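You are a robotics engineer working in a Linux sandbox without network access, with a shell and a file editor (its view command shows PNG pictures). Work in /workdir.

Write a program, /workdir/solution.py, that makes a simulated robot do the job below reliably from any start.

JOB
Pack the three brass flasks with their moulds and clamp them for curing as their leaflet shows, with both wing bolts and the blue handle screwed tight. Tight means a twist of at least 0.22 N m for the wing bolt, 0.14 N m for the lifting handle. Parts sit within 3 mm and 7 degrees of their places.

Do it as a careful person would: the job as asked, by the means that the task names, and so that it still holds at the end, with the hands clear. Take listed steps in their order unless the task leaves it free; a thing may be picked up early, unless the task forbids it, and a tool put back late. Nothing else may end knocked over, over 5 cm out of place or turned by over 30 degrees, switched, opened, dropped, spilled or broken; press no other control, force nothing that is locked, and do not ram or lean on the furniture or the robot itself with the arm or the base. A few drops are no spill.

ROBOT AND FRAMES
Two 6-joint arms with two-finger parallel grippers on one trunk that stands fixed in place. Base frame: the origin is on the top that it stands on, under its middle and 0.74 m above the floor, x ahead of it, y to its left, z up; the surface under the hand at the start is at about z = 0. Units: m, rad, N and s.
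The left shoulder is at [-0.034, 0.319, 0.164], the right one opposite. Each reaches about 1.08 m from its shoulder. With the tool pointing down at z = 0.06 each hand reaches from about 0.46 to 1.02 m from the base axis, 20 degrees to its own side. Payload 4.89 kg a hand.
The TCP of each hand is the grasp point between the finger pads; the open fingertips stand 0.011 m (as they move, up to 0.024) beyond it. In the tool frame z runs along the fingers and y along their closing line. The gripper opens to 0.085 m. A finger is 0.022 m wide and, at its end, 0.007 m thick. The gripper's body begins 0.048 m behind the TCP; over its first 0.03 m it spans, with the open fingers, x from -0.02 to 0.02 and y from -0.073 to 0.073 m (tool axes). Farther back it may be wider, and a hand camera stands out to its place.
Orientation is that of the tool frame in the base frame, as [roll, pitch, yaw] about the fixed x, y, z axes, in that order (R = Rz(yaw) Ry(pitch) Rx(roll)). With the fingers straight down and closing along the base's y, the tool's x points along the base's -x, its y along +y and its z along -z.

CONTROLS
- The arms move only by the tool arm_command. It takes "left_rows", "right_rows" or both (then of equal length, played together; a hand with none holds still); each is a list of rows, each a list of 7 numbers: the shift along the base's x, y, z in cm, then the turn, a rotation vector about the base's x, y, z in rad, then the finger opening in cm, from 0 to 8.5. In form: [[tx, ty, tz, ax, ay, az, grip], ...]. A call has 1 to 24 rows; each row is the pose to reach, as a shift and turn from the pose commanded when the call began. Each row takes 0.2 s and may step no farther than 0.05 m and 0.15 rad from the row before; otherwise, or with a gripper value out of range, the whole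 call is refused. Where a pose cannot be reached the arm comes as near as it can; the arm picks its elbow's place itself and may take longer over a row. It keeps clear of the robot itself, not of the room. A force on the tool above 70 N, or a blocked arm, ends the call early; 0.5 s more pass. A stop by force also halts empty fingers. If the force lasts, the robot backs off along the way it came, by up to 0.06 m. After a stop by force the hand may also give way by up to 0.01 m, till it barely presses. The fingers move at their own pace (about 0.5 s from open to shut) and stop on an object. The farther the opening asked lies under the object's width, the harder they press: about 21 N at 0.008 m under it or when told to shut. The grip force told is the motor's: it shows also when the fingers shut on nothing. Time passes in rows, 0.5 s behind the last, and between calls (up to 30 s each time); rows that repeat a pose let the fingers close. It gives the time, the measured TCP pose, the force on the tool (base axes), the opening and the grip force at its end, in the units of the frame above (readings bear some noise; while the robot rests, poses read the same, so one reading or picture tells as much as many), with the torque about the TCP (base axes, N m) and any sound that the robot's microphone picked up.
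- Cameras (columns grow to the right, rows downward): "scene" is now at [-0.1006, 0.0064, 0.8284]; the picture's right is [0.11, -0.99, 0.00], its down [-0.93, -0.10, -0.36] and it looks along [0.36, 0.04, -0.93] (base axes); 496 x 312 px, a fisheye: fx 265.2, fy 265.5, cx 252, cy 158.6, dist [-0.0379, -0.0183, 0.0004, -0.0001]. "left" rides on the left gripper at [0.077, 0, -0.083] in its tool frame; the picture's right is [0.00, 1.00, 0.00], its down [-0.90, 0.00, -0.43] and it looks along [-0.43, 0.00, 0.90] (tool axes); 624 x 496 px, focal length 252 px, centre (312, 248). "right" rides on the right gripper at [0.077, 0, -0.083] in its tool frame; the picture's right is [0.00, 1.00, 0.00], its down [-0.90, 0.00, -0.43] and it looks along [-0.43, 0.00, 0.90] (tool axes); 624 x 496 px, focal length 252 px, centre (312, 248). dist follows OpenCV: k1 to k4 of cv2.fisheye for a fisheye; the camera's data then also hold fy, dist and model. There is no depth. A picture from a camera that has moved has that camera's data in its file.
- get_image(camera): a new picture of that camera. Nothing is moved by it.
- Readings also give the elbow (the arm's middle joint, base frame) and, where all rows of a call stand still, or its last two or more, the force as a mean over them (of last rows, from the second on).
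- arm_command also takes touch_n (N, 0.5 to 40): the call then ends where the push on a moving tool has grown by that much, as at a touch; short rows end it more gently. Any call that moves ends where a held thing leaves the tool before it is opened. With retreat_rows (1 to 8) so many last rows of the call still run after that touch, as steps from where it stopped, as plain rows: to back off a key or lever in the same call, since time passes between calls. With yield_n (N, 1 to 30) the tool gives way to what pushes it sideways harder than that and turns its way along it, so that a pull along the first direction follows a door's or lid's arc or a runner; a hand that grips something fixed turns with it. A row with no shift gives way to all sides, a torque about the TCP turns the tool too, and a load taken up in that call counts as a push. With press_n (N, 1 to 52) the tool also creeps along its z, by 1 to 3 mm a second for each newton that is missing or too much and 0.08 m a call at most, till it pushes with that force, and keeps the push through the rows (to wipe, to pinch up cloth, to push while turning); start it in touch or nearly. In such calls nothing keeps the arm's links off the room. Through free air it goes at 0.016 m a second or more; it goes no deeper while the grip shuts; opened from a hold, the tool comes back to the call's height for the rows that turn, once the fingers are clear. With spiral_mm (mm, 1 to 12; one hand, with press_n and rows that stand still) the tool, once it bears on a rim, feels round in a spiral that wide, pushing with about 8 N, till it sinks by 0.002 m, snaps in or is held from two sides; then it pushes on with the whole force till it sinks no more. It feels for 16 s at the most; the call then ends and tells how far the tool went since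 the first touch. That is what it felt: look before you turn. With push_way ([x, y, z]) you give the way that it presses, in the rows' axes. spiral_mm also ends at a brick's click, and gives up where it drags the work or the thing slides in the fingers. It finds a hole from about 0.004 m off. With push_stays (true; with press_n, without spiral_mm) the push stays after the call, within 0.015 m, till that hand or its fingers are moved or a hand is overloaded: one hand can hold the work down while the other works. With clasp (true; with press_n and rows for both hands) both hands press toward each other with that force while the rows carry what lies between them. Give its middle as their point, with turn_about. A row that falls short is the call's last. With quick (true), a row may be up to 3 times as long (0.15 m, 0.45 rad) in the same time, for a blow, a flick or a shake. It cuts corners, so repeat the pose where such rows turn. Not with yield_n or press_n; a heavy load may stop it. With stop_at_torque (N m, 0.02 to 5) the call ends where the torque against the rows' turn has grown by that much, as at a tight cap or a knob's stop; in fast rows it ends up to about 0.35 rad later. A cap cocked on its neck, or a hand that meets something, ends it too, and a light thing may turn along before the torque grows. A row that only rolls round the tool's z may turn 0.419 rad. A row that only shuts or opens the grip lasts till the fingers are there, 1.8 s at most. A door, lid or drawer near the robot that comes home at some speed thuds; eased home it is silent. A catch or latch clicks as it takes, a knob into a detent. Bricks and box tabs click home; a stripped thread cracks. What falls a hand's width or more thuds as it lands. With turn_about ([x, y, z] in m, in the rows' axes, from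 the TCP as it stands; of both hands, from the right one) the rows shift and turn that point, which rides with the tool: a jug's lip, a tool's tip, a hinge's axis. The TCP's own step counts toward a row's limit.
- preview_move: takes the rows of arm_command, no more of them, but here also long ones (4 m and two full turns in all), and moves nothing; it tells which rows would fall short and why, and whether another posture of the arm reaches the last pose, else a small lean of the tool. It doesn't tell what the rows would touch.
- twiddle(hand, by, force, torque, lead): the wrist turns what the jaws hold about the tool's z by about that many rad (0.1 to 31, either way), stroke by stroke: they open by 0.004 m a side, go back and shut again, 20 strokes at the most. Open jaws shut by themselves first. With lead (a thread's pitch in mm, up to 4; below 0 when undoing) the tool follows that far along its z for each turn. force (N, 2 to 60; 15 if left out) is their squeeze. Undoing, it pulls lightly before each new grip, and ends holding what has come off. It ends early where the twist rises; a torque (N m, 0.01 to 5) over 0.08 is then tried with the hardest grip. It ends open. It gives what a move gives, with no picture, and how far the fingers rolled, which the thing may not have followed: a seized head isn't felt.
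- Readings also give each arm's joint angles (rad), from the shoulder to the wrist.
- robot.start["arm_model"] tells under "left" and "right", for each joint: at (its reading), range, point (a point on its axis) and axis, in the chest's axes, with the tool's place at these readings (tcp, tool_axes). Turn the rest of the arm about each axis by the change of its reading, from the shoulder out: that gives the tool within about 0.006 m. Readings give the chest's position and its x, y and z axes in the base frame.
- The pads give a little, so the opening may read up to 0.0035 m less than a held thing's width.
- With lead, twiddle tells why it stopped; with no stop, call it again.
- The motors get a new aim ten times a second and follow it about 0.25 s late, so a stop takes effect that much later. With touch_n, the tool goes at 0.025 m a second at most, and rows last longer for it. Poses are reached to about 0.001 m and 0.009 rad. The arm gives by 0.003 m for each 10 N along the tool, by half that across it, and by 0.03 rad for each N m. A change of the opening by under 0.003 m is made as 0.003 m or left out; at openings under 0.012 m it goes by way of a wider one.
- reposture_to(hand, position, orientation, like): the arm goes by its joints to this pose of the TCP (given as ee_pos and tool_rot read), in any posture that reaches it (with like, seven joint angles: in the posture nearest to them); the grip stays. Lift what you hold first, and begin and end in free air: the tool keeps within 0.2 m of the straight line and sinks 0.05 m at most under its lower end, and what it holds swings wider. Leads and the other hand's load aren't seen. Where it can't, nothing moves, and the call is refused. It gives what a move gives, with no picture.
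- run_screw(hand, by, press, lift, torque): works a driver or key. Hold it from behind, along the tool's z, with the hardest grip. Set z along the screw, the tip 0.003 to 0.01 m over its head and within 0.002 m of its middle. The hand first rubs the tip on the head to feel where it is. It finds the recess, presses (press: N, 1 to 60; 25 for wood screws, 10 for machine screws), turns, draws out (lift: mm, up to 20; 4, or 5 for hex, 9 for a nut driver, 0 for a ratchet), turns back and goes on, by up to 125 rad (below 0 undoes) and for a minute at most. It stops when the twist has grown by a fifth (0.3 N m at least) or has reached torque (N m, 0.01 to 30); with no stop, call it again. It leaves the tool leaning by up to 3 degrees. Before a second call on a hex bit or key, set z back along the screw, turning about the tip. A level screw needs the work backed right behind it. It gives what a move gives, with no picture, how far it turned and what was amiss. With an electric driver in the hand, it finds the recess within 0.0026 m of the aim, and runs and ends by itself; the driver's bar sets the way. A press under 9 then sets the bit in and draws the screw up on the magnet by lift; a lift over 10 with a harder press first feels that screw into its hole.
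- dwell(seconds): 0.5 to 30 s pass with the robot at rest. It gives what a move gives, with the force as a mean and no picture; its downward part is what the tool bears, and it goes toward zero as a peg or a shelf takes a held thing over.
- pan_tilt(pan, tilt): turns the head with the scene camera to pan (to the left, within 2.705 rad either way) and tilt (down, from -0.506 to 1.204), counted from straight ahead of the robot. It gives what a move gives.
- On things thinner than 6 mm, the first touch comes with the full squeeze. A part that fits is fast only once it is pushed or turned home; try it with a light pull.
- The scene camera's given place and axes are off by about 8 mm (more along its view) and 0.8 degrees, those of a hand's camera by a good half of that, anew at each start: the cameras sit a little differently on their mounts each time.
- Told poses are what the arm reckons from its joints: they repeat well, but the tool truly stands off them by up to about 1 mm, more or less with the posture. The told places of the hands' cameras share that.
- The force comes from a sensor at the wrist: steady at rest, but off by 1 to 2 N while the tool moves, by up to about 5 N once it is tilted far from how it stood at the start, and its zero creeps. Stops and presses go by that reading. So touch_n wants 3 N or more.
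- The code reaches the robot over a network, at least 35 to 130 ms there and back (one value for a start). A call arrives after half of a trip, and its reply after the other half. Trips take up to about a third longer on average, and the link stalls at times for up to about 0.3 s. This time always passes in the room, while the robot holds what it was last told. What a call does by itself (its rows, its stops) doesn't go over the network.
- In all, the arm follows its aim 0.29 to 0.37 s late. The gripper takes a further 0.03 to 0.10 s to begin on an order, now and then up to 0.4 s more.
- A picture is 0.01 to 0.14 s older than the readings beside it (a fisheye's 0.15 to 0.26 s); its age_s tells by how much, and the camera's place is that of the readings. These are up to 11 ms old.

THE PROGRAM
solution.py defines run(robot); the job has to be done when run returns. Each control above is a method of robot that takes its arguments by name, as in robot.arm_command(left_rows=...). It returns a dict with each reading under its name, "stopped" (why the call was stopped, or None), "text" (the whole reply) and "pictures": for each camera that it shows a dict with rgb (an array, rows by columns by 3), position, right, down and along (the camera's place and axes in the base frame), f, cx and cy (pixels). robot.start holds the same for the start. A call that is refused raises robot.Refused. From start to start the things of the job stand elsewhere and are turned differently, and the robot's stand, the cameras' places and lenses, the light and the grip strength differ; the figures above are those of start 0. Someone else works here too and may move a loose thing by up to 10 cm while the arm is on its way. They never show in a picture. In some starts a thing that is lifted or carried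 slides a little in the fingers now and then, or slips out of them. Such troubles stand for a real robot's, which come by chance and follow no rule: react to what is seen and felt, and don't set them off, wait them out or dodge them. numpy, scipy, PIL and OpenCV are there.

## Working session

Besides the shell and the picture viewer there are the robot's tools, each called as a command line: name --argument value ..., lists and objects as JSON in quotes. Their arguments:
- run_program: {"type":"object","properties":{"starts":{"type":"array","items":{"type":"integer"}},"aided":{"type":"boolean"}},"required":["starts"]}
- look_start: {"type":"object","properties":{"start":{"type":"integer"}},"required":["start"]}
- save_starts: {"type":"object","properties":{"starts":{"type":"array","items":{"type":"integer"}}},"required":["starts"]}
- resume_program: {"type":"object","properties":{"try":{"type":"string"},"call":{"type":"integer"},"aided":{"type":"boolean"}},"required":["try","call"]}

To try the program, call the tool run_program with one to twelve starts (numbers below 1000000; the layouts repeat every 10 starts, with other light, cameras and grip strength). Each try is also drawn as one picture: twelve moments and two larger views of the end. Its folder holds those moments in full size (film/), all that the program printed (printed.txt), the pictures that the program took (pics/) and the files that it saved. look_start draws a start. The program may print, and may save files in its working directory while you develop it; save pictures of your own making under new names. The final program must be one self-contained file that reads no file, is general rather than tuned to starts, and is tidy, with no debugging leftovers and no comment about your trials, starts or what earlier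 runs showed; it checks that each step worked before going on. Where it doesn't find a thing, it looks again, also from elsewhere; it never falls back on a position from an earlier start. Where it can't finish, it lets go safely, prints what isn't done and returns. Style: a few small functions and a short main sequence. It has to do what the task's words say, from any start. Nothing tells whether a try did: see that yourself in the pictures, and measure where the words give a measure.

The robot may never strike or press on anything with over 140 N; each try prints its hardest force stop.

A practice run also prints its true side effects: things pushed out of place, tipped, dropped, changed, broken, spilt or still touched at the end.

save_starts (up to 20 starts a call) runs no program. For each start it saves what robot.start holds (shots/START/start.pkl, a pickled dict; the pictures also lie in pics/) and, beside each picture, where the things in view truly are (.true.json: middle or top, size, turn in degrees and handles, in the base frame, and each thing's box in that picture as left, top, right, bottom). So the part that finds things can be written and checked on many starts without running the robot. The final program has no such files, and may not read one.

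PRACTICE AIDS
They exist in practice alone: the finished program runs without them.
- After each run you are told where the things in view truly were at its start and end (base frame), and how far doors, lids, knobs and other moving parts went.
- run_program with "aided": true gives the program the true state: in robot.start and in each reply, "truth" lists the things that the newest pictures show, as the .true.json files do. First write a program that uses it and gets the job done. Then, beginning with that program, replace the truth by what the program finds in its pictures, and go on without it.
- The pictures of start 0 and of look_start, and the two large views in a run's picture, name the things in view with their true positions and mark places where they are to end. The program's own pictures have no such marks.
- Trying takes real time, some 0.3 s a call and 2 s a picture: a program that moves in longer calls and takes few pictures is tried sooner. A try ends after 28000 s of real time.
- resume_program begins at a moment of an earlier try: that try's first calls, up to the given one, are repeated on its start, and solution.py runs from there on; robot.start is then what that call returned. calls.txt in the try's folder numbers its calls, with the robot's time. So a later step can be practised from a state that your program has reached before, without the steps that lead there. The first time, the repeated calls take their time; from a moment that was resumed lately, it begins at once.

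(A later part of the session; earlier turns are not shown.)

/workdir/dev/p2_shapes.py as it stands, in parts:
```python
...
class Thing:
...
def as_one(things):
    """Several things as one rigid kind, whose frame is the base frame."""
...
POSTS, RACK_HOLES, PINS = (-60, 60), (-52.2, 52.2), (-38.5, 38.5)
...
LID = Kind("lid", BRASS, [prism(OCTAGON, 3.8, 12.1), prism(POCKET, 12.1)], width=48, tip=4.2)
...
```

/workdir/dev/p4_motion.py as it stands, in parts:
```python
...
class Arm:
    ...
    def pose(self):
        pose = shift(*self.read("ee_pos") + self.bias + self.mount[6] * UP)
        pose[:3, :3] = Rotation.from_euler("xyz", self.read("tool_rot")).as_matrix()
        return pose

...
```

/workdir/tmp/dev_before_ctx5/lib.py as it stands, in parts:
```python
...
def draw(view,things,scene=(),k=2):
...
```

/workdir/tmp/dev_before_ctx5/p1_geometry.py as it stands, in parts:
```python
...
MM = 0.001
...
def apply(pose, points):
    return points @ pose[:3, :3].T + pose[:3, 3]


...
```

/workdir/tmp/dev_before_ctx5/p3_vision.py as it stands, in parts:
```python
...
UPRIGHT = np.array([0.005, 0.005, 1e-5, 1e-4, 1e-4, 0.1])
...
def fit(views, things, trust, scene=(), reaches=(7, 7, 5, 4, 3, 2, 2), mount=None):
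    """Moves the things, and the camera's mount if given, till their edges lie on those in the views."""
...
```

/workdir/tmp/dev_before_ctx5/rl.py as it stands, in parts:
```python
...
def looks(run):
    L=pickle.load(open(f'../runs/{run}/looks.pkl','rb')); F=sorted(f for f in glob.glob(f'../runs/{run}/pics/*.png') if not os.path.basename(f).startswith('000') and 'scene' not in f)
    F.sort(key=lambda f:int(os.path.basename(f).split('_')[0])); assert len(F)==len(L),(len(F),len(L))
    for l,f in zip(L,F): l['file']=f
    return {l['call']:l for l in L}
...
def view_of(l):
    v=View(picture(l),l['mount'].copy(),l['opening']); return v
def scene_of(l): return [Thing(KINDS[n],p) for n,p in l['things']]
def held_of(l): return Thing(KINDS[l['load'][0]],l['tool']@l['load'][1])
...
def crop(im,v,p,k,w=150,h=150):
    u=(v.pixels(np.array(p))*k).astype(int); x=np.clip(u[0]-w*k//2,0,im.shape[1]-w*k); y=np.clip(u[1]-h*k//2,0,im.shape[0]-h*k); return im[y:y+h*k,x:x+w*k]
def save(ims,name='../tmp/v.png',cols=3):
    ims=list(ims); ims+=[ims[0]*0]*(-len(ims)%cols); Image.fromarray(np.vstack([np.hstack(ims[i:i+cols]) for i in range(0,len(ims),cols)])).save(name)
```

```bash
cd /workdir/runs; for s in 5 13 19 15; do echo "#### $s"; sed -n '/tighten handle/,$p' 026_start$s/log.txt | grep -v "stroke\|recognise" | cut -c1-215 | head -44; done
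```

```text
#### 5
 409  661.0 tighten handle 0.22 base 265,-161 26:1,0/-1 39:0,0/-1 51:0,0/-1 69:0,-1/-1 82:0,-1/0 94:0,-1/0 112:0,-1/-1 125:0,-2/-1 137:1,-1/-1 151:1,0/-2
 409  661.0 == wing bolt base 58 -60
 411  666.4 refit wing bolt s 0.70 moved [ 0.8 -1.2 -0.1] err [ 1.  -2.8  0. ] yaw 0.4 tilt 1
 415  673.4 take wing bolt left cost 0.9 tilt -0 aside 0 w 0.0439 g 37.0
 426  700.4 refit pressure plate 0.3 s 0.67 moved [-0.1  0.7 -2.2] 
 426  700.4 refit pressure plate 0.3 s 0.63 moved [ 0.5 -2.1 -0.1] 
 426  700.4 sight_bolt left s 0.83 change [ 1.4  3.5  0.1  1.3 -0.5  0.1] other right 
 426  700.4 refit pressure plate 0.3 s 0.63 moved [-0.1  0.  -0.1] 
 426  700.4 refit base 0.3 s 0.70 moved [-0.2 -1.  -0.1] err [-0.1 -1.7  0.2] yaw -0.4 tilt 0
 430  709.3 set_down left True miss [-0.6  0.5  0.3 -0.   0.1  0.1] F [-0.6  0.8  1.2]
 433  711.8 refit pressure plate 0.3 s 0.58 moved [-0.6  0.   2.5] 
 433  711.8 refit base 0.3 s 0.72 moved [0.7 1.1 0.3] err [ 0.6 -0.5  0.2] yaw -0.1 tilt 0
 433  711.8 refit wing bolt 0.4 s 0.72 moved [0.1 2.8 0.2] 
 433  711.8 install wing bolt base 58 -60 on carrier [ -4.4  63.2 179.9] on base [ -4.4  63.2 179.9]
 433  711.8 == wing bolt base 58 60
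 435  715.5 refit wing bolt s 0.74 moved [ 0.6 -1.2  0.7] 
 439  722.5 take wing bolt left cost 1.7 tilt 16 aside 0 w 0.0439 g 37.5
 448  747.2 refit pressure plate 0.3 s 0.67 moved [0.8 2.2 0.1] 
 448  747.2 refit pressure plate 0.3 s 0.52 moved [-0.8 -0.8  0.4] 
 448  747.2 sight_bolt left s 0.87 change [-0.8  3.2  0.1  0.7  0.2 -0. ] other right 
 448  747.2 refit pressure plate 0.3 s 0.52 moved [ 0.  -0.1 -0. ] 
 448  747.2 refit base 0.3 s 0.78 moved [-1.4  9.1 -0.5] err [-0.8  8.5  0.2] yaw -0.6 tilt 0
 452  755.9 set_down left False miss [-0.1 -0.6 10.4 -0.1  0.2 -0.1] F [-0.3 -1.6 -1.3]
 463  781.5 refit pressure plate 0.3 s 0.64 moved [ 0.2  1.5 -0.9] 
 463  781.5 refit pressure plate 0.3 s 0.56 moved [-0.1 -0.8  0. ] 
 463  781.5 sight_bolt left s 0.88 change [ 0.2 -7.6 -0.  -2.9 -0.1  0. ] other right 
 463  781.5 refit pressure plate 0.3 s 0.55 moved [ 0.  -0.1 -0. ] 
 467  790.2 set_down left False miss [ 0.4 -0.9 10.4  0.1 -0.1  0. ] F [ 0.2 -0.4 -1.8]
 476  811.6 refit pressure plate 0.3 s 0.65 moved [ 0.6  1.1 -0. ] 
 476  811.6 refit pressure plate 0.3 s 0.51 moved [-0.5 -1.   0.1] 
 476  811.6 sight_bolt left s 0.87 change [ 0.1 -7.6 -0.1 -3.  -0.1  0. ] other right 
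 476  811.6 refit pressure plate 0.3 s 0.53 moved [ 0.1 -0.6 -0. ] 
 476  811.6 refit base 0.3 s 0.83 moved [-0.3  5.3 -0.2] err [-1.1 13.8  0.2] yaw -0.9 tilt 0
 479  819.2    play failed: the left arm fell short miss [-0.5 -5.5  4.  -1.3 -0.   0. ] F [  0.3 -16.5   5.7] at [ 266.5 -211.5  238.8] q [1.02, 0.3, 1.56, 2.05, 1.48, -0.49] 
 479  819.2 set_down  left  FAILED the left arm fell short
 479  819.2 install  wing bolt base 58 60 FAILED the left arm fell short
 479  819.2 put_back  left FAILED the left arm finds no free way
 479  819.2 put_back  left FAILED the left arm finds no free way
 479  819.2 put_back  left FAILED the left arm finds no free way
 479  819.2 put_back  left FAILED the left arm finds no free way
 479  819.2 put_back  left FAILED the left arm finds no free way
 479  819.2 put_back  left FAILED the left arm finds no free way
 479  819.2 end
#### 13
 364  619.9 tighten handle 0.22 base 286,-160 26:1,0/0 39:1,-1/0 51:1,-1/0 69:0,0/-1 82:1,-1/-1 94:1,-1/-1 112:1,-1/-1 125:1,-2/-1 137:1,-1/-1 151:1,-2/-4
 364  619.9 == wing bolt base 58 -60
 367  630.0 refit wing bolt s 0.80 moved [1.6 1.6 0.9] 
 371  636.6 take wing bolt left cost 0.5 tilt -0 aside 0 w 0.0441 g 33.9
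 380  661.7 refit pressure plate 0.3 s 0.62 moved [-1.6 -0.6 -4.5] 
 380  661.7 refit pressure plate 0.3 s 0.58 moved [ 2.1 -0.8  0.6] 
 380  661.7 sight_bolt left s 0.82 change [ 1.5 -3.5  0.  -1.4 -3.1  0.2] other right 
 380  661.7 refit pressure plate 0.3 s 0.58 moved [ 0. -0.  0.] 
 384  670.8 set_down left True miss [ 1.2 -1.4  0.7 -0.1 -0.2  0. ] F [ 0.  -0.2  1.5]
 387  673.4 refit pressure plate 0.3 s 0.52 moved [-0.6  1.7  0.3] 
 387  673.4 refit wing bolt 0.4 s 0.58 moved [ 4.4 -1.3  9.4] 
 387  673.4 install  wing bolt base 58 -60 FAILED the wing bolt lies askew
 682 1264.1 end
#### 19
 378  590.0 tighten handle 0.22 base 263,-154 26:1,0/0 39:1,-1/0 51:0,-1/0 69:1,-1/0 82:1,0/0 94:1,-1/0 112:1,-3/0 125:1,-3/0 137:2,-2/-1 151:2,-1/-6
 378  590.0 == wing bolt base 58 -60
 380  592.9 refit wing bolt s 0.66 moved [ 0.1 -1.5  0.3] 
 384  599.7 take wing bolt left cost 0.3 tilt -0 aside 0 w 0.0441 g 21.6
 394  623.5 refit pressure plate 0.3 s 0.60 moved [-0.1 -0.3 -6.8] 
 394  623.5 refit pressure plate 0.3 s 0.53 moved [ 1.  -1.2  0.6] 
 394  623.5 sight_bolt left s 0.71 change [ 1.7  5.3  0.1  1.7 -2.3  0. ] other right 
 394  623.5 refit pressure plate 0.3 s 0.54 moved [-0.1  0.  -0.1] 
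 394  623.5 refit base 0.3 s 0.62 moved [-0.4 -1.7 -0.5] err [-0.3 -1.4  0.2] yaw 0.0 tilt 0
 398  632.4 set_down left True miss [ 0.1 -0.2 -0.3 -0.  -0.  -0. ] F [ 1.  -1.4  1.3]
 401  634.9 refit pressure plate 0.3 s 0.46 moved [-1.6 -0.3  2.2] 
 401  634.9 refit base 0.3 s 0.62 moved [0.4 0.5 0.4] err [ 0.  -0.9  0.2] yaw 0.4 tilt 0
 401  634.9 refit wing bolt 0.4 s 0.42 moved [  0.8   1.4 -10.3] 
 401  634.9 install wing bolt base 58 -60 on carrier [  9.6  61.1 169.3] on base [  9.6  61.1 169.3]
 401  634.9 == wing bolt base 58 60
 403  638.8 refit wing bolt s 0.68 moved [-0.2 -1.3  1. ] 
 407  645.6 take wing bolt left cost 2.2 tilt 24 aside 0 w 0.0441 g 21.3
 416  668.4 refit pressure plate 0.3 s 0.55 moved [-1.2  2.7  2.1] 
 416  668.4 refit pressure plate 0.3 s 0.48 moved [ 0.9 -1.5 -0.4] 
 416  668.4 sight_bolt left s 0.69 change [-5.3  4.2  0.   1.1 -1.4  0. ] other right 
 416  668.4 refit pressure plate 0.3 s 0.49 moved [-0.1 -0.3  0. ] 
 418  671.1 set_down left False miss [  0.   -0.9 122.8   0.1  -0.1   0.1] F [ 0.6 -0.2  0.4]
 429  694.2 refit pressure plate 0.3 s 0.58 moved [-0.8  1.6 -0.1] 
 429  694.2 refit pressure plate 0.3 s 0.55 moved [ 0.7 -1.5  0.1] 
 429  694.2 sight_bolt left s 0.84 change [-0.5  0.1 -0.   0.2  0.2 -0. ] other right 
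 429  694.2 refit pressure plate 0.3 s 0.55 moved [-0.  -0.1  0.1] 
 431  696.9 set_down left False miss [  0.3  -0.5 122.7   0.   -0.    0. ] F [ 1.2 -0.3  1.2]
 442  720.3 refit pressure plate 0.3 s 0.57 moved [-0.6  1.5 -0.3] 
 442  720.3 refit pressure plate 0.3 s 0.53 moved [ 0.5 -1.3 -0. ] 
 442  720.3 sight_bolt left s 0.86 change [-0.3  0.6 -0.   0.2  0.   0. ] other right 
 442  720.3 refit pressure plate 0.3 s 0.52 moved [-0.1 -0.1  0.1] 
 444  723.1 set_down left False miss [ -0.8  -1.3 122.1   0.1  -0.1   0.1] F [ 0.9 -0.1  1. ]
 454  745.1 refit pressure plate 0.3 s 0.57 moved [-0.4  1.4 -0.1] 
 454  745.1 refit pressure plate 0.3 s 0.54 moved [ 0.5 -1.4  0. ] 
 454  745.1 sight_bolt left s 0.84 change [-0.   1.6  0.   0.3 -0.2  0. ] other right 
 454  745.1 refit pressure plate 0.3 s 0.54 moved [-0.1 -0.1  0.1] 
 456  747.9 set_down left False miss [  1.5  -1.6 122.1  -0.3  -0.3   0. ] F [ 0.8 -0.6  2. ]
 467  771.4 refit pressure plate 0.3 s 0.58 moved [-0.5  1.5 -0.2] 
 467  771.4 refit pressure plate 0.3 s 0.57 moved [ 0.5 -1.4  0.1] 
 467  771.4 sight_bolt left s 0.84 change [-0.8  0.1 -0.   0.5  0.7 -0. ] other right 
 467  771.4 refit pressure plate 0.3 s 0.56 moved [-0.1 -0.1  0.1] 
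 469  774.2 set_down left False miss [ -1.1   1.4 121.9   0.1  -0.   -0.4] F [ 1.  -0.6  1.6]
 479  796.1 refit pressure plate 0.3 s 0.53 moved [-0.6  1.8  0.4] 
 479  796.1 refit pressure plate 0.3 s 0.53 moved [ 0.7 -2.1 -0.7] 
#### 15
 578  966.7 tighten handle 0.22 base 265,-161 26:0,0/-1 39:0,0/-1 53:1,-5/-1 71:0,-3/-2 84:0,-2/-1 96:1,-1/-1 114:1,1/-2 127:2,1/-2 139:2,1/-2 153:3,1/-5
 578  966.7 == wing bolt base 58 -60
 580  972.4 refit wing bolt s 0.79 moved [ 0.8 -1.1  0. ] err [ 1.2 -2.3  0.1] yaw 0.4 tilt 1
 584  979.6 take wing bolt left cost 0.9 tilt -0 aside 0 w 0.0441 g 22.1
 596 1007.9 refit pressure plate 0.3 s 0.65 moved [-1.4 -0.2 -6.8] 
 596 1007.9 refit pressure plate 0.3 s 0.66 moved [ 2.6 -0.4  1.8] 
 596 1007.9 sight_bolt left s 0.87 change [ 1.   4.2  0.   1.7 -0.4  0. ] other right 
 596 1007.9 refit pressure plate 0.3 s 0.66 moved [ 0.  -0.   0.1] 
 596 1007.9 refit base 0.3 s 0.68 moved [-0.2  3.4 -0.8] err [-0.  -1.3  0.2] yaw -0.4 tilt 0
 600 1017.0 set_down left True miss [ 0.1  0.3 -0.4 -0.1  0.1  0. ] F [0.9 2.  0.3]
 603 1019.7 refit pressure plate 0.3 s 0.37 moved [-1.3 -2.6 -0.6] 
 603 1019.7 refit base 0.3 s 0.62 moved [-0.  -0.5 -0.2] err [-0.  -1.7  0.2] yaw -0.5 tilt 0
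 603 1019.7 refit wing bolt 0.4 s 0.75 moved [-0.2  2.1  0.6] 
 603 1019.7 install wing bolt base 58 -60 on carrier [  -4.1   64.1 -179.2] on base [  -4.1   64.1 -179.2]
 603 1019.7 == wing bolt base 58 60
 605 1023.4 refit wing bolt s 0.80 moved [ 0.7 -1.3  0.7] 
 609 1030.3    ! left stopped in row 5 (left hand): the held thing left the tool; the commanded pose is now the measured one [] [0.1, 1.5, -0.3]
 609 1030.3    play failed: the wing bolt is not between the fingers miss [-0.1  0.  -0.7 -0.2  0.  -0.2] F [ 0.1  1.5 -0.3] at [ 475.  -404.   224.6] q [0.96, 1.0, 0.48, 1.77, 1.58, -0.03] 
 609 1030.3 take  wing bolt  FAILED the wing bolt is not between the fingers
 609 1030.3 install  wing bolt base 58 60 FAILED the wing bolt is not between the fingers
 626 1059.4 refit wing bolt s 0.78 moved [ 0.8 -2.   4.4] 
 630 1066.5 take wing bolt left cost 1.8 tilt 16 aside 0 w 0.0441 g 22.3
 638 1087.9 refit pressure plate 0.3 s 0.48 moved [-3.2  3.2  2.1] 
 638 1087.9 refit pressure plate 0.3 s 0.53 moved [ 0.2 -1.7  2.8] 
 638 1087.9 sight_bolt left s 0.87 change [ 0.6  4.8  0.1  1.5 -0.3  0. ] other right 
 638 1087.9 refit pressure plate 0.3 s 0.59 moved [-0.  -0.5  1.2] 
 640 1091.2 set_down left False miss [  1.7  -0.2 108.3  -0.1   0.2  -0.1] F [0.8 1.3 1.1]
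 648 1110.7 refit pressure plate 0.3 s 0.52 moved [-1.5  3.2 -2.4] 
 648 1110.7 refit pressure plate 0.3 s 0.55 moved [ 1.5 -2.4  0.9] 
 648 1110.7 sight_bolt left s 0.88 change [ 0.2 -1.7  0.1  0.  -0.1 -0. ] other right 
 648 1110.7 refit pressure plate 0.3 s 0.56 moved [-0.  -0.3  1.6] 
 652 1119.8 set_down left True miss [ 0.4 -0.1  1.2 -0.2 -0.1 -0. ] F [1.  2.2 0.6]
 655 1122.3 refit pressure plate 0.3 s 0.52 moved [-0.4 -0.7 -0.8] 
 655 1122.3 refit wing bolt 0.4 s 0.72 moved [0.3 0.4 0.1] 
 655 1122.3 install wing bolt base 58 60 on carrier [   4.1  -60.2 -179.9] on base [   4.1  -60.2 -179.9]
 655 1122.3 == wing bolt 0.14
 657 1125.5 find_screw wing bolt s 0.58 moved [  3.5  -2.7 173.4] 
 777 1282.7 tighten wing bolt 0.14 base 265,-161 26:0,0/0 39:0,0/0 53:0,-5/-1 71:-1,-3/-1 84:-1,-2/-1 96:0,-1/-1 114:0,1/-2 127:0,1/-2 139:0,1/-2 153:-1,1/0
 777 1282.7 == wing bolt 0.32
 779 1285.0 find_screw wing bolt s 0.65 moved [-0.7  0.7 -0.3] 
 863 1408.8 tighten wing bolt 0.32 base 265,-161 26:0,0/-1 39:0,-1/0 53:0,-5/-1 71:-1,-3/-1 84:-1,-2/-1 96:0,-1/-1 114:0,1/-2 127:0,1/-2 139:0,1/-2 153:-1,1/0
 863 1408.8 == wing bolt 0.32
 865 1411.7 find_screw wing bolt s 0.70 moved [-1.3 -0.   1.5] 
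 880 1428.4 tighten wing bolt 0.32 base 265,-161 26:0,0/-1 39:0,-1/0 53:0,-5/-1 71:-1,-3/-1 84:-1,-2/-1 96:-1,-1/-1 114:0,1/-2 127:0,1/-2 139:0,1/-2 153:-1,1/0
```

```bash
cd /workdir/runs; sed -n '/^ *17[0-9] /,/^ *20[0-9] /p' 026_start15/log.txt | cut -c1-200 | head -20; for s in 13 19 15 10; do grep "stroke left handle" 026_start$s/log.txt | tail -3 | cut -c1-200; done; cd ../dev; cat > t39.py <<'EOF'
from rl import *
ims=[]
for run,c in (('026_start5',87),('026_start5',93),('026_start15',179),('026_start19',428),('026_start19',429),('026_start5',448)):
    L=looks(run); c=min(L,key=lambda k:abs(k-c)); l=L[c]; v=view_of(l); sc=scene_of(l); h=[held_of(l)] if l['load'] else []
    print(run,c,l['load'] and l['load'][1][:3,3]*1000)
    ims.append(draw(v,[sc[i] for i in l['packed']]+h+[t for t in sc if t.kind is LID],sc+h,k=1))
save(ims,cols=3)
EOF
python3 t39.py
```

```text
 170  319.2 recognise 6 views, missing []
 172  332.9 refit lid s 0.83 moved [ 0.3  0.1 -0.1] err [ 0.1 -0.7  0. ] yaw 0.5 tilt 0
 176  339.4 take lid left cost 1.9 tilt 16 aside 0 w 0.0479 g 18.6
 179  343.0 sight_load lid s 0.32/0.48 slid [  8.2   0.6  -0.   -0.  -19.3] (free [  8.2  -0.  -19.3]) err [-0.8  4.3 -0.2] yaw -0.4 tilt 25
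 179  343.0 refit base 0.3 s 0.73 moved [0.4 0.2 0. ] 
 181  348.0 set_down left True miss [ 0.7 -0.2 -0.  -0.3  0.1 -0.1] F [ 1.9  3.6 -1.2]
 184  350.7 refit base 0.3 s 0.68 moved [ 0.1 -0.4  0.3] 
 184  350.7 refit lid 0.4 s 0.51 moved [ 0.8 -0.3 -0.1] err [ 0.1  3.3 -1.9] yaw -0.4 tilt 2
 184  350.7 install lid upper half 15 on carrier [  0.4   0.6 179.5] on base [  0.8  -0.3 179.7]
 184  350.7 == lower half lid 9.05
 187  354.8 refit lower half s 0.76 moved [ 0.4  0.2 -0.1] err [ 0.6 -0.5 -0.4] yaw 0.2 tilt 0
 191  361.9 take lower half left cost 0.2 tilt -0 aside 0 w 0.0479 g 22.3
 194  365.3 sight_load lower half s 0.46/0.69 slid [ 0.2  0.2 -7.3  0.1  0.8] (free [ 0.2 -7.3  0.8]) err [ 0.5 -1.1 -0.3] yaw -0.3 tilt 0
 194  365.3 refit base 0.3 s 0.68 moved [-0.3  0.3 -0.3] 
 196  370.3 set_down left False miss [ 0.3 -0.2  3.5 -0.2 -0.1  0.1] F [ 0.3  0.8 -2.1]
 199  372.9 sight_load lower half s 0.66/0.66 slid [-0.5  0.1  0.   0.1  0. ] (free [-0.1  0.5 -0.3]) err [ 0.2 -0.9 -0.1] yaw -0.4 tilt 1
 199  372.9 refit base 0.3 s 0.66 moved [-0.  -0.1  0. ] 
 201  377.7 set_down left False miss [-0.4 -0.5  3.4  0.2 -0.1  0.1] F [-0.2  0.7 -1.6]
 330  582.4 stroke left handle 3.14 0.22 1 idle 0/0 4 at [ 287.4 -160.8  213.7] F [-0.6 -2.1  7.9] w 33.6 g 26
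 345  600.0 stroke left handle 3.14 0.22 0 idle 1/0 4 -5 3 2 3 1 3 3 4 at [ 287.9 -161.6  212.5] F [-1.1  0.1 18.7] w 33.6 g 26
 361  617.5 stroke left handle 3.14 0.22 0 idle -1/2 2 4 2 4 3 2 2 3 17 25 at [ 288.3 -162.2  212.3] F [ 1.8 -1.4 18.6] w 33.6 g 26
 350  560.5 stroke left handle 3.14 0.22 0 idle 0/0 4 3 2 2 4 4 2 4 3 4 at [ 264.6 -155.1  211.7] F [ 1.3  1.2 18.3] w 33.6 g 21
 367  578.1 stroke left handle 3.14 0.22 0 idle 0/-2 3 2 4 4 3 4 4 4 20 22 22 at [ 265.1 -154.7  210. ] F [-0.8  1.4 16.2] w 33.6 g 21
 375  587.7 stroke left handle 3.14 0.22 0 idle 0/-1 14 29 at [ 265.1 -155.2  210.2] F [-0.9 -0.1 17.4] w 33.6 g 21
 543  930.7 stroke left handle 3.14 0.22 1 idle 1/1 6 at [ 268.6 -158.7  211.9] F [ 0.7 -0.1  5.1] w 33.9 g 18
 559  947.5 stroke left handle 3.14 0.22 0 idle 1/1 5 6 5 5 3 8 6 7 6 6 at [ 267.9 -159.   209.8] F [-0.3  1.1 15.2] w 33.6 g 17
 575  964.3 stroke left handle 3.14 0.22 0 idle 2/1 5 6 5 6 7 7 5 5 19 25 at [ 268.1 -158.9  208.6] F [-0.1  3.2 14.3] w 33.6 g 18
 334  598.2 stroke left handle 3.14 0.22 1 idle -3/-3 1 at [ 288.1 -142.9  213.7] F [-0.7  1.9  7.2] w 33.9 g 34
 350  615.5 stroke left handle 3.14 0.22 0 idle -2/-2 1 1 0 1 0 1 1 2 1 2 at [ 288.7 -143.2  213. ] F [-0.3 -0.3 19.4] w 33.9 g 35
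 365  632.8 stroke left handle 3.14 0.22 0 idle -1/-4 2 1 1 1 1 1 0 9 23 at [ 289.1 -143.4  212.1] F [ 0.7  1.5 19.8] w 33.9 g 35
026_start5 86 None
026_start5 93 [ 4.908  -0.     27.5926]
026_start15 179 [ 4.908  -0.     27.5926]
026_start19 426 None
026_start19 426 None
026_start5 445 None
```

View /workdir/tmp/v.png

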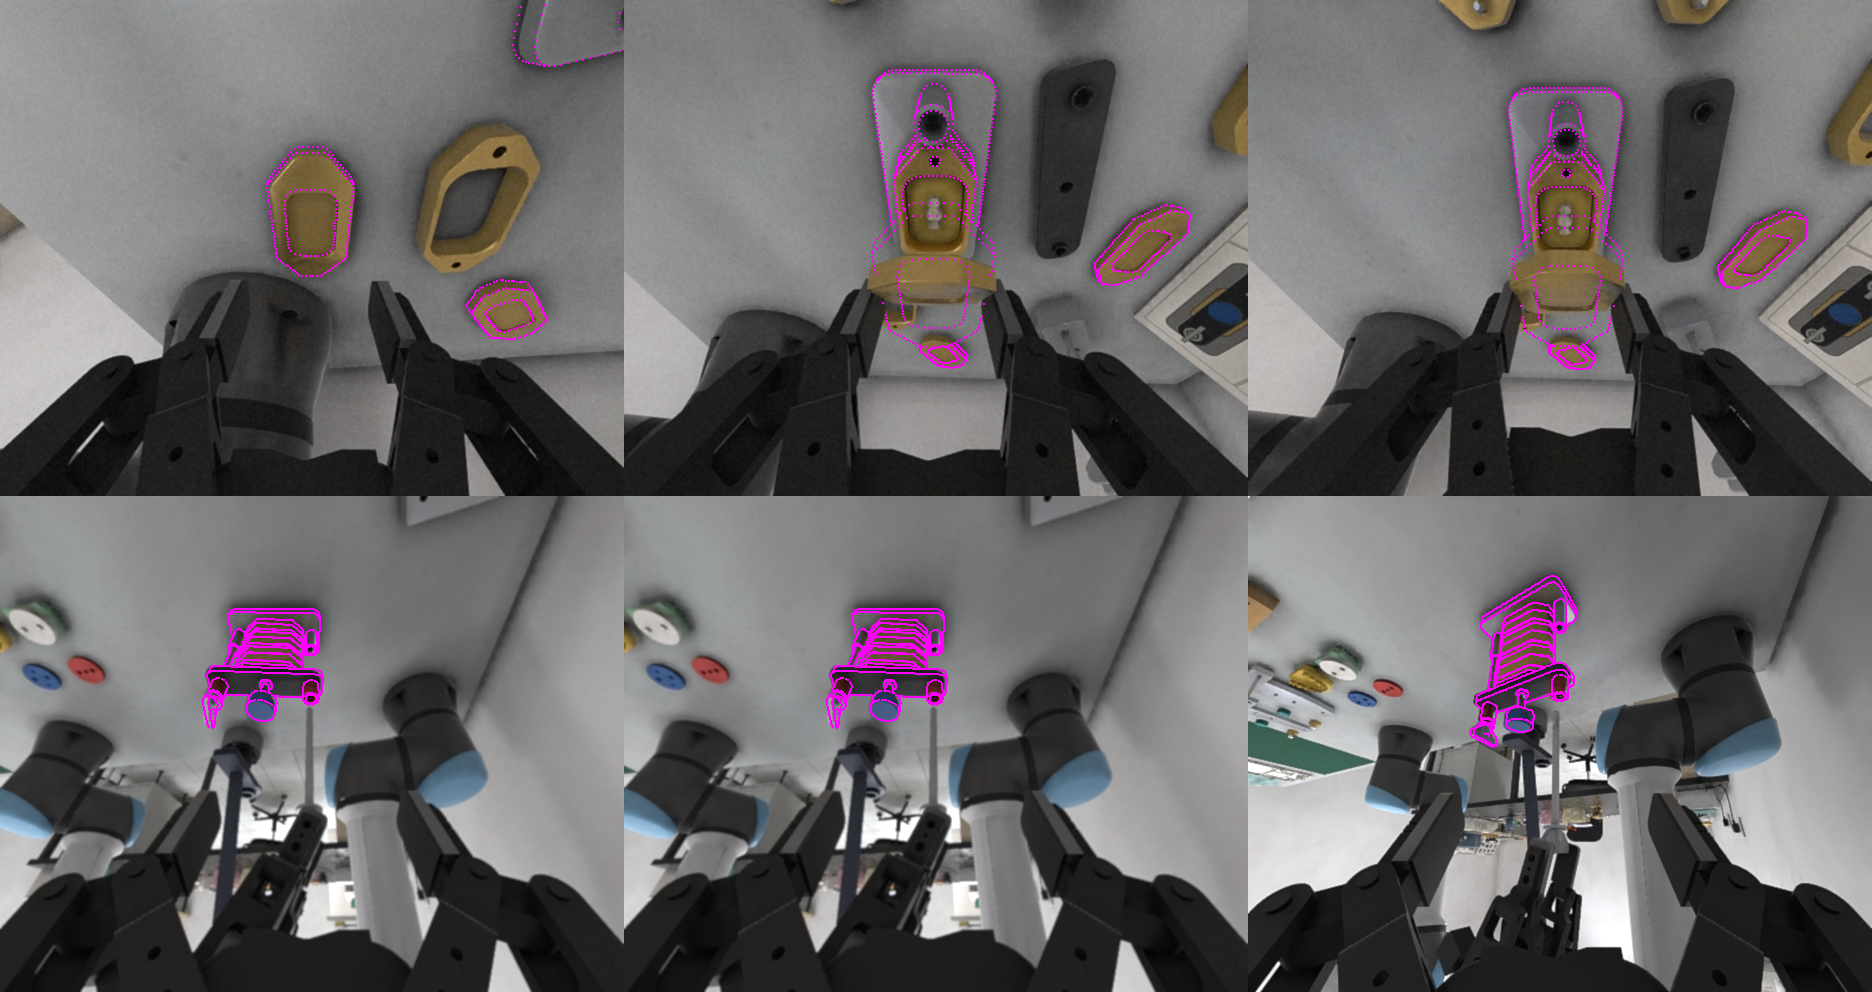

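```bash
cd /workdir/dev; cat > t40.py <<'EOF'
from rl import *
ims=[]
L=looks('026_start19'); print([c for c in L if c>375])
cs=[c for c in L if 403<c<460]
for c in cs[:6]:
    l=L[c]; v=view_of(l); sc=scene_of(l); P=[sc[i] for i in l['packed']]; h=[held_of(l)] if l['load'] else []
    top=P[13:]; w=Thing(as_one(top),np.eye(4)); fit([v],[w],UPRIGHT,h)
    for p in top: p.pose=w.pose@p.pose
    pl=top[0]; col=apply(pl.pose,np.outer(POSTS,[MM,0,0])); col=col[col[:,1].argmin()]
    print(c,l['side'],'collar',col*1000,[(t['name'][-6:],t['centre'],t['yaw'],t['tilt']) for t in l['truth'] if t['centre'][2]>.145 and 'handle' not in t['name']], h and h[0].place*1000)
    ims.append(crop(draw(v,top+h,sc+h,k=3),v,col+[0,0,.03],3,200,200))
save(ims,cols=3)
EOF
python3 t40.py
```

```text
[378, 380, 387, 391, 401, 403, 409, 413, 421, 426, 434, 439, 447, 451, 459, 464, 472, 476, 494, 496, 498, 500, 502, 505, 508, 510, 513, 516, 518, 520, 522, 525, 530, 534, 537, 540, 544, 546, 548, 551, 555, 557, 559, 561, 563, 565, 567, 569, 572, 575, 577, 579, 581, 583, 589, 593, 596, 599, 603, 605, 607, 610, 614, 616, 618, 620, 622, 624, 626, 628, 631, 634, 636, 638, 640, 643, 648, 652, 655, 658, 662, 664, 666, 669]
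409 left collar [ 252.3583 -214.615   140.1543] [(' plate', [0.264, -0.155, 0.151], -101.0, 0), ('spring', [0.275, -0.096, 0.168], -96.0, 0), ('spring', [0.252, -0.214, 0.168], -84.0, 0)] [ 253.448  -214.2563  202.963 ]
413 right collar [ 252.3473 -212.8372  140.1546] [(' plate', [0.264, -0.155, 0.151], -101.0, 0), ('spring', [0.275, -0.096, 0.168], -96.0, 0), ('spring', [0.252, -0.214, 0.168], -84.0, 0)] []
421 left collar [ 252.6346 -214.6027  140.1539] [(' plate', [0.264, -0.155, 0.151], -101.0, 0), ('spring', [0.275, -0.096, 0.168], -96.0, 0), ('spring', [0.252, -0.214, 0.168], -84.0, 0)] [ 253.3641 -214.5036  204.2183]
426 right collar [ 251.8021 -212.9606  140.1541] [(' plate', [0.264, -0.155, 0.151], -101.0, 0), ('spring', [0.275, -0.096, 0.168], -96.0, 0), ('spring', [0.252, -0.214, 0.168], -84.0, 0)] []
434 left collar [ 252.4405 -214.416   140.1533] [(' plate', [0.264, -0.155, 0.151], -101.0, 0), ('spring', [0.275, -0.096, 0.168], -96.0, 0), ('spring', [0.252, -0.214, 0.168], -84.0, 0)] [ 253.1376 -214.3074  203.3575]
439 right collar [ 251.7176 -212.9669  140.1535] [(' plate', [0.264, -0.155, 0.151], -101.0, 0), ('spring', [0.275, -0.096, 0.168], -96.0, 0), ('spring', [0.252, -0.214, 0.168], -84.0, 0)] []
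```

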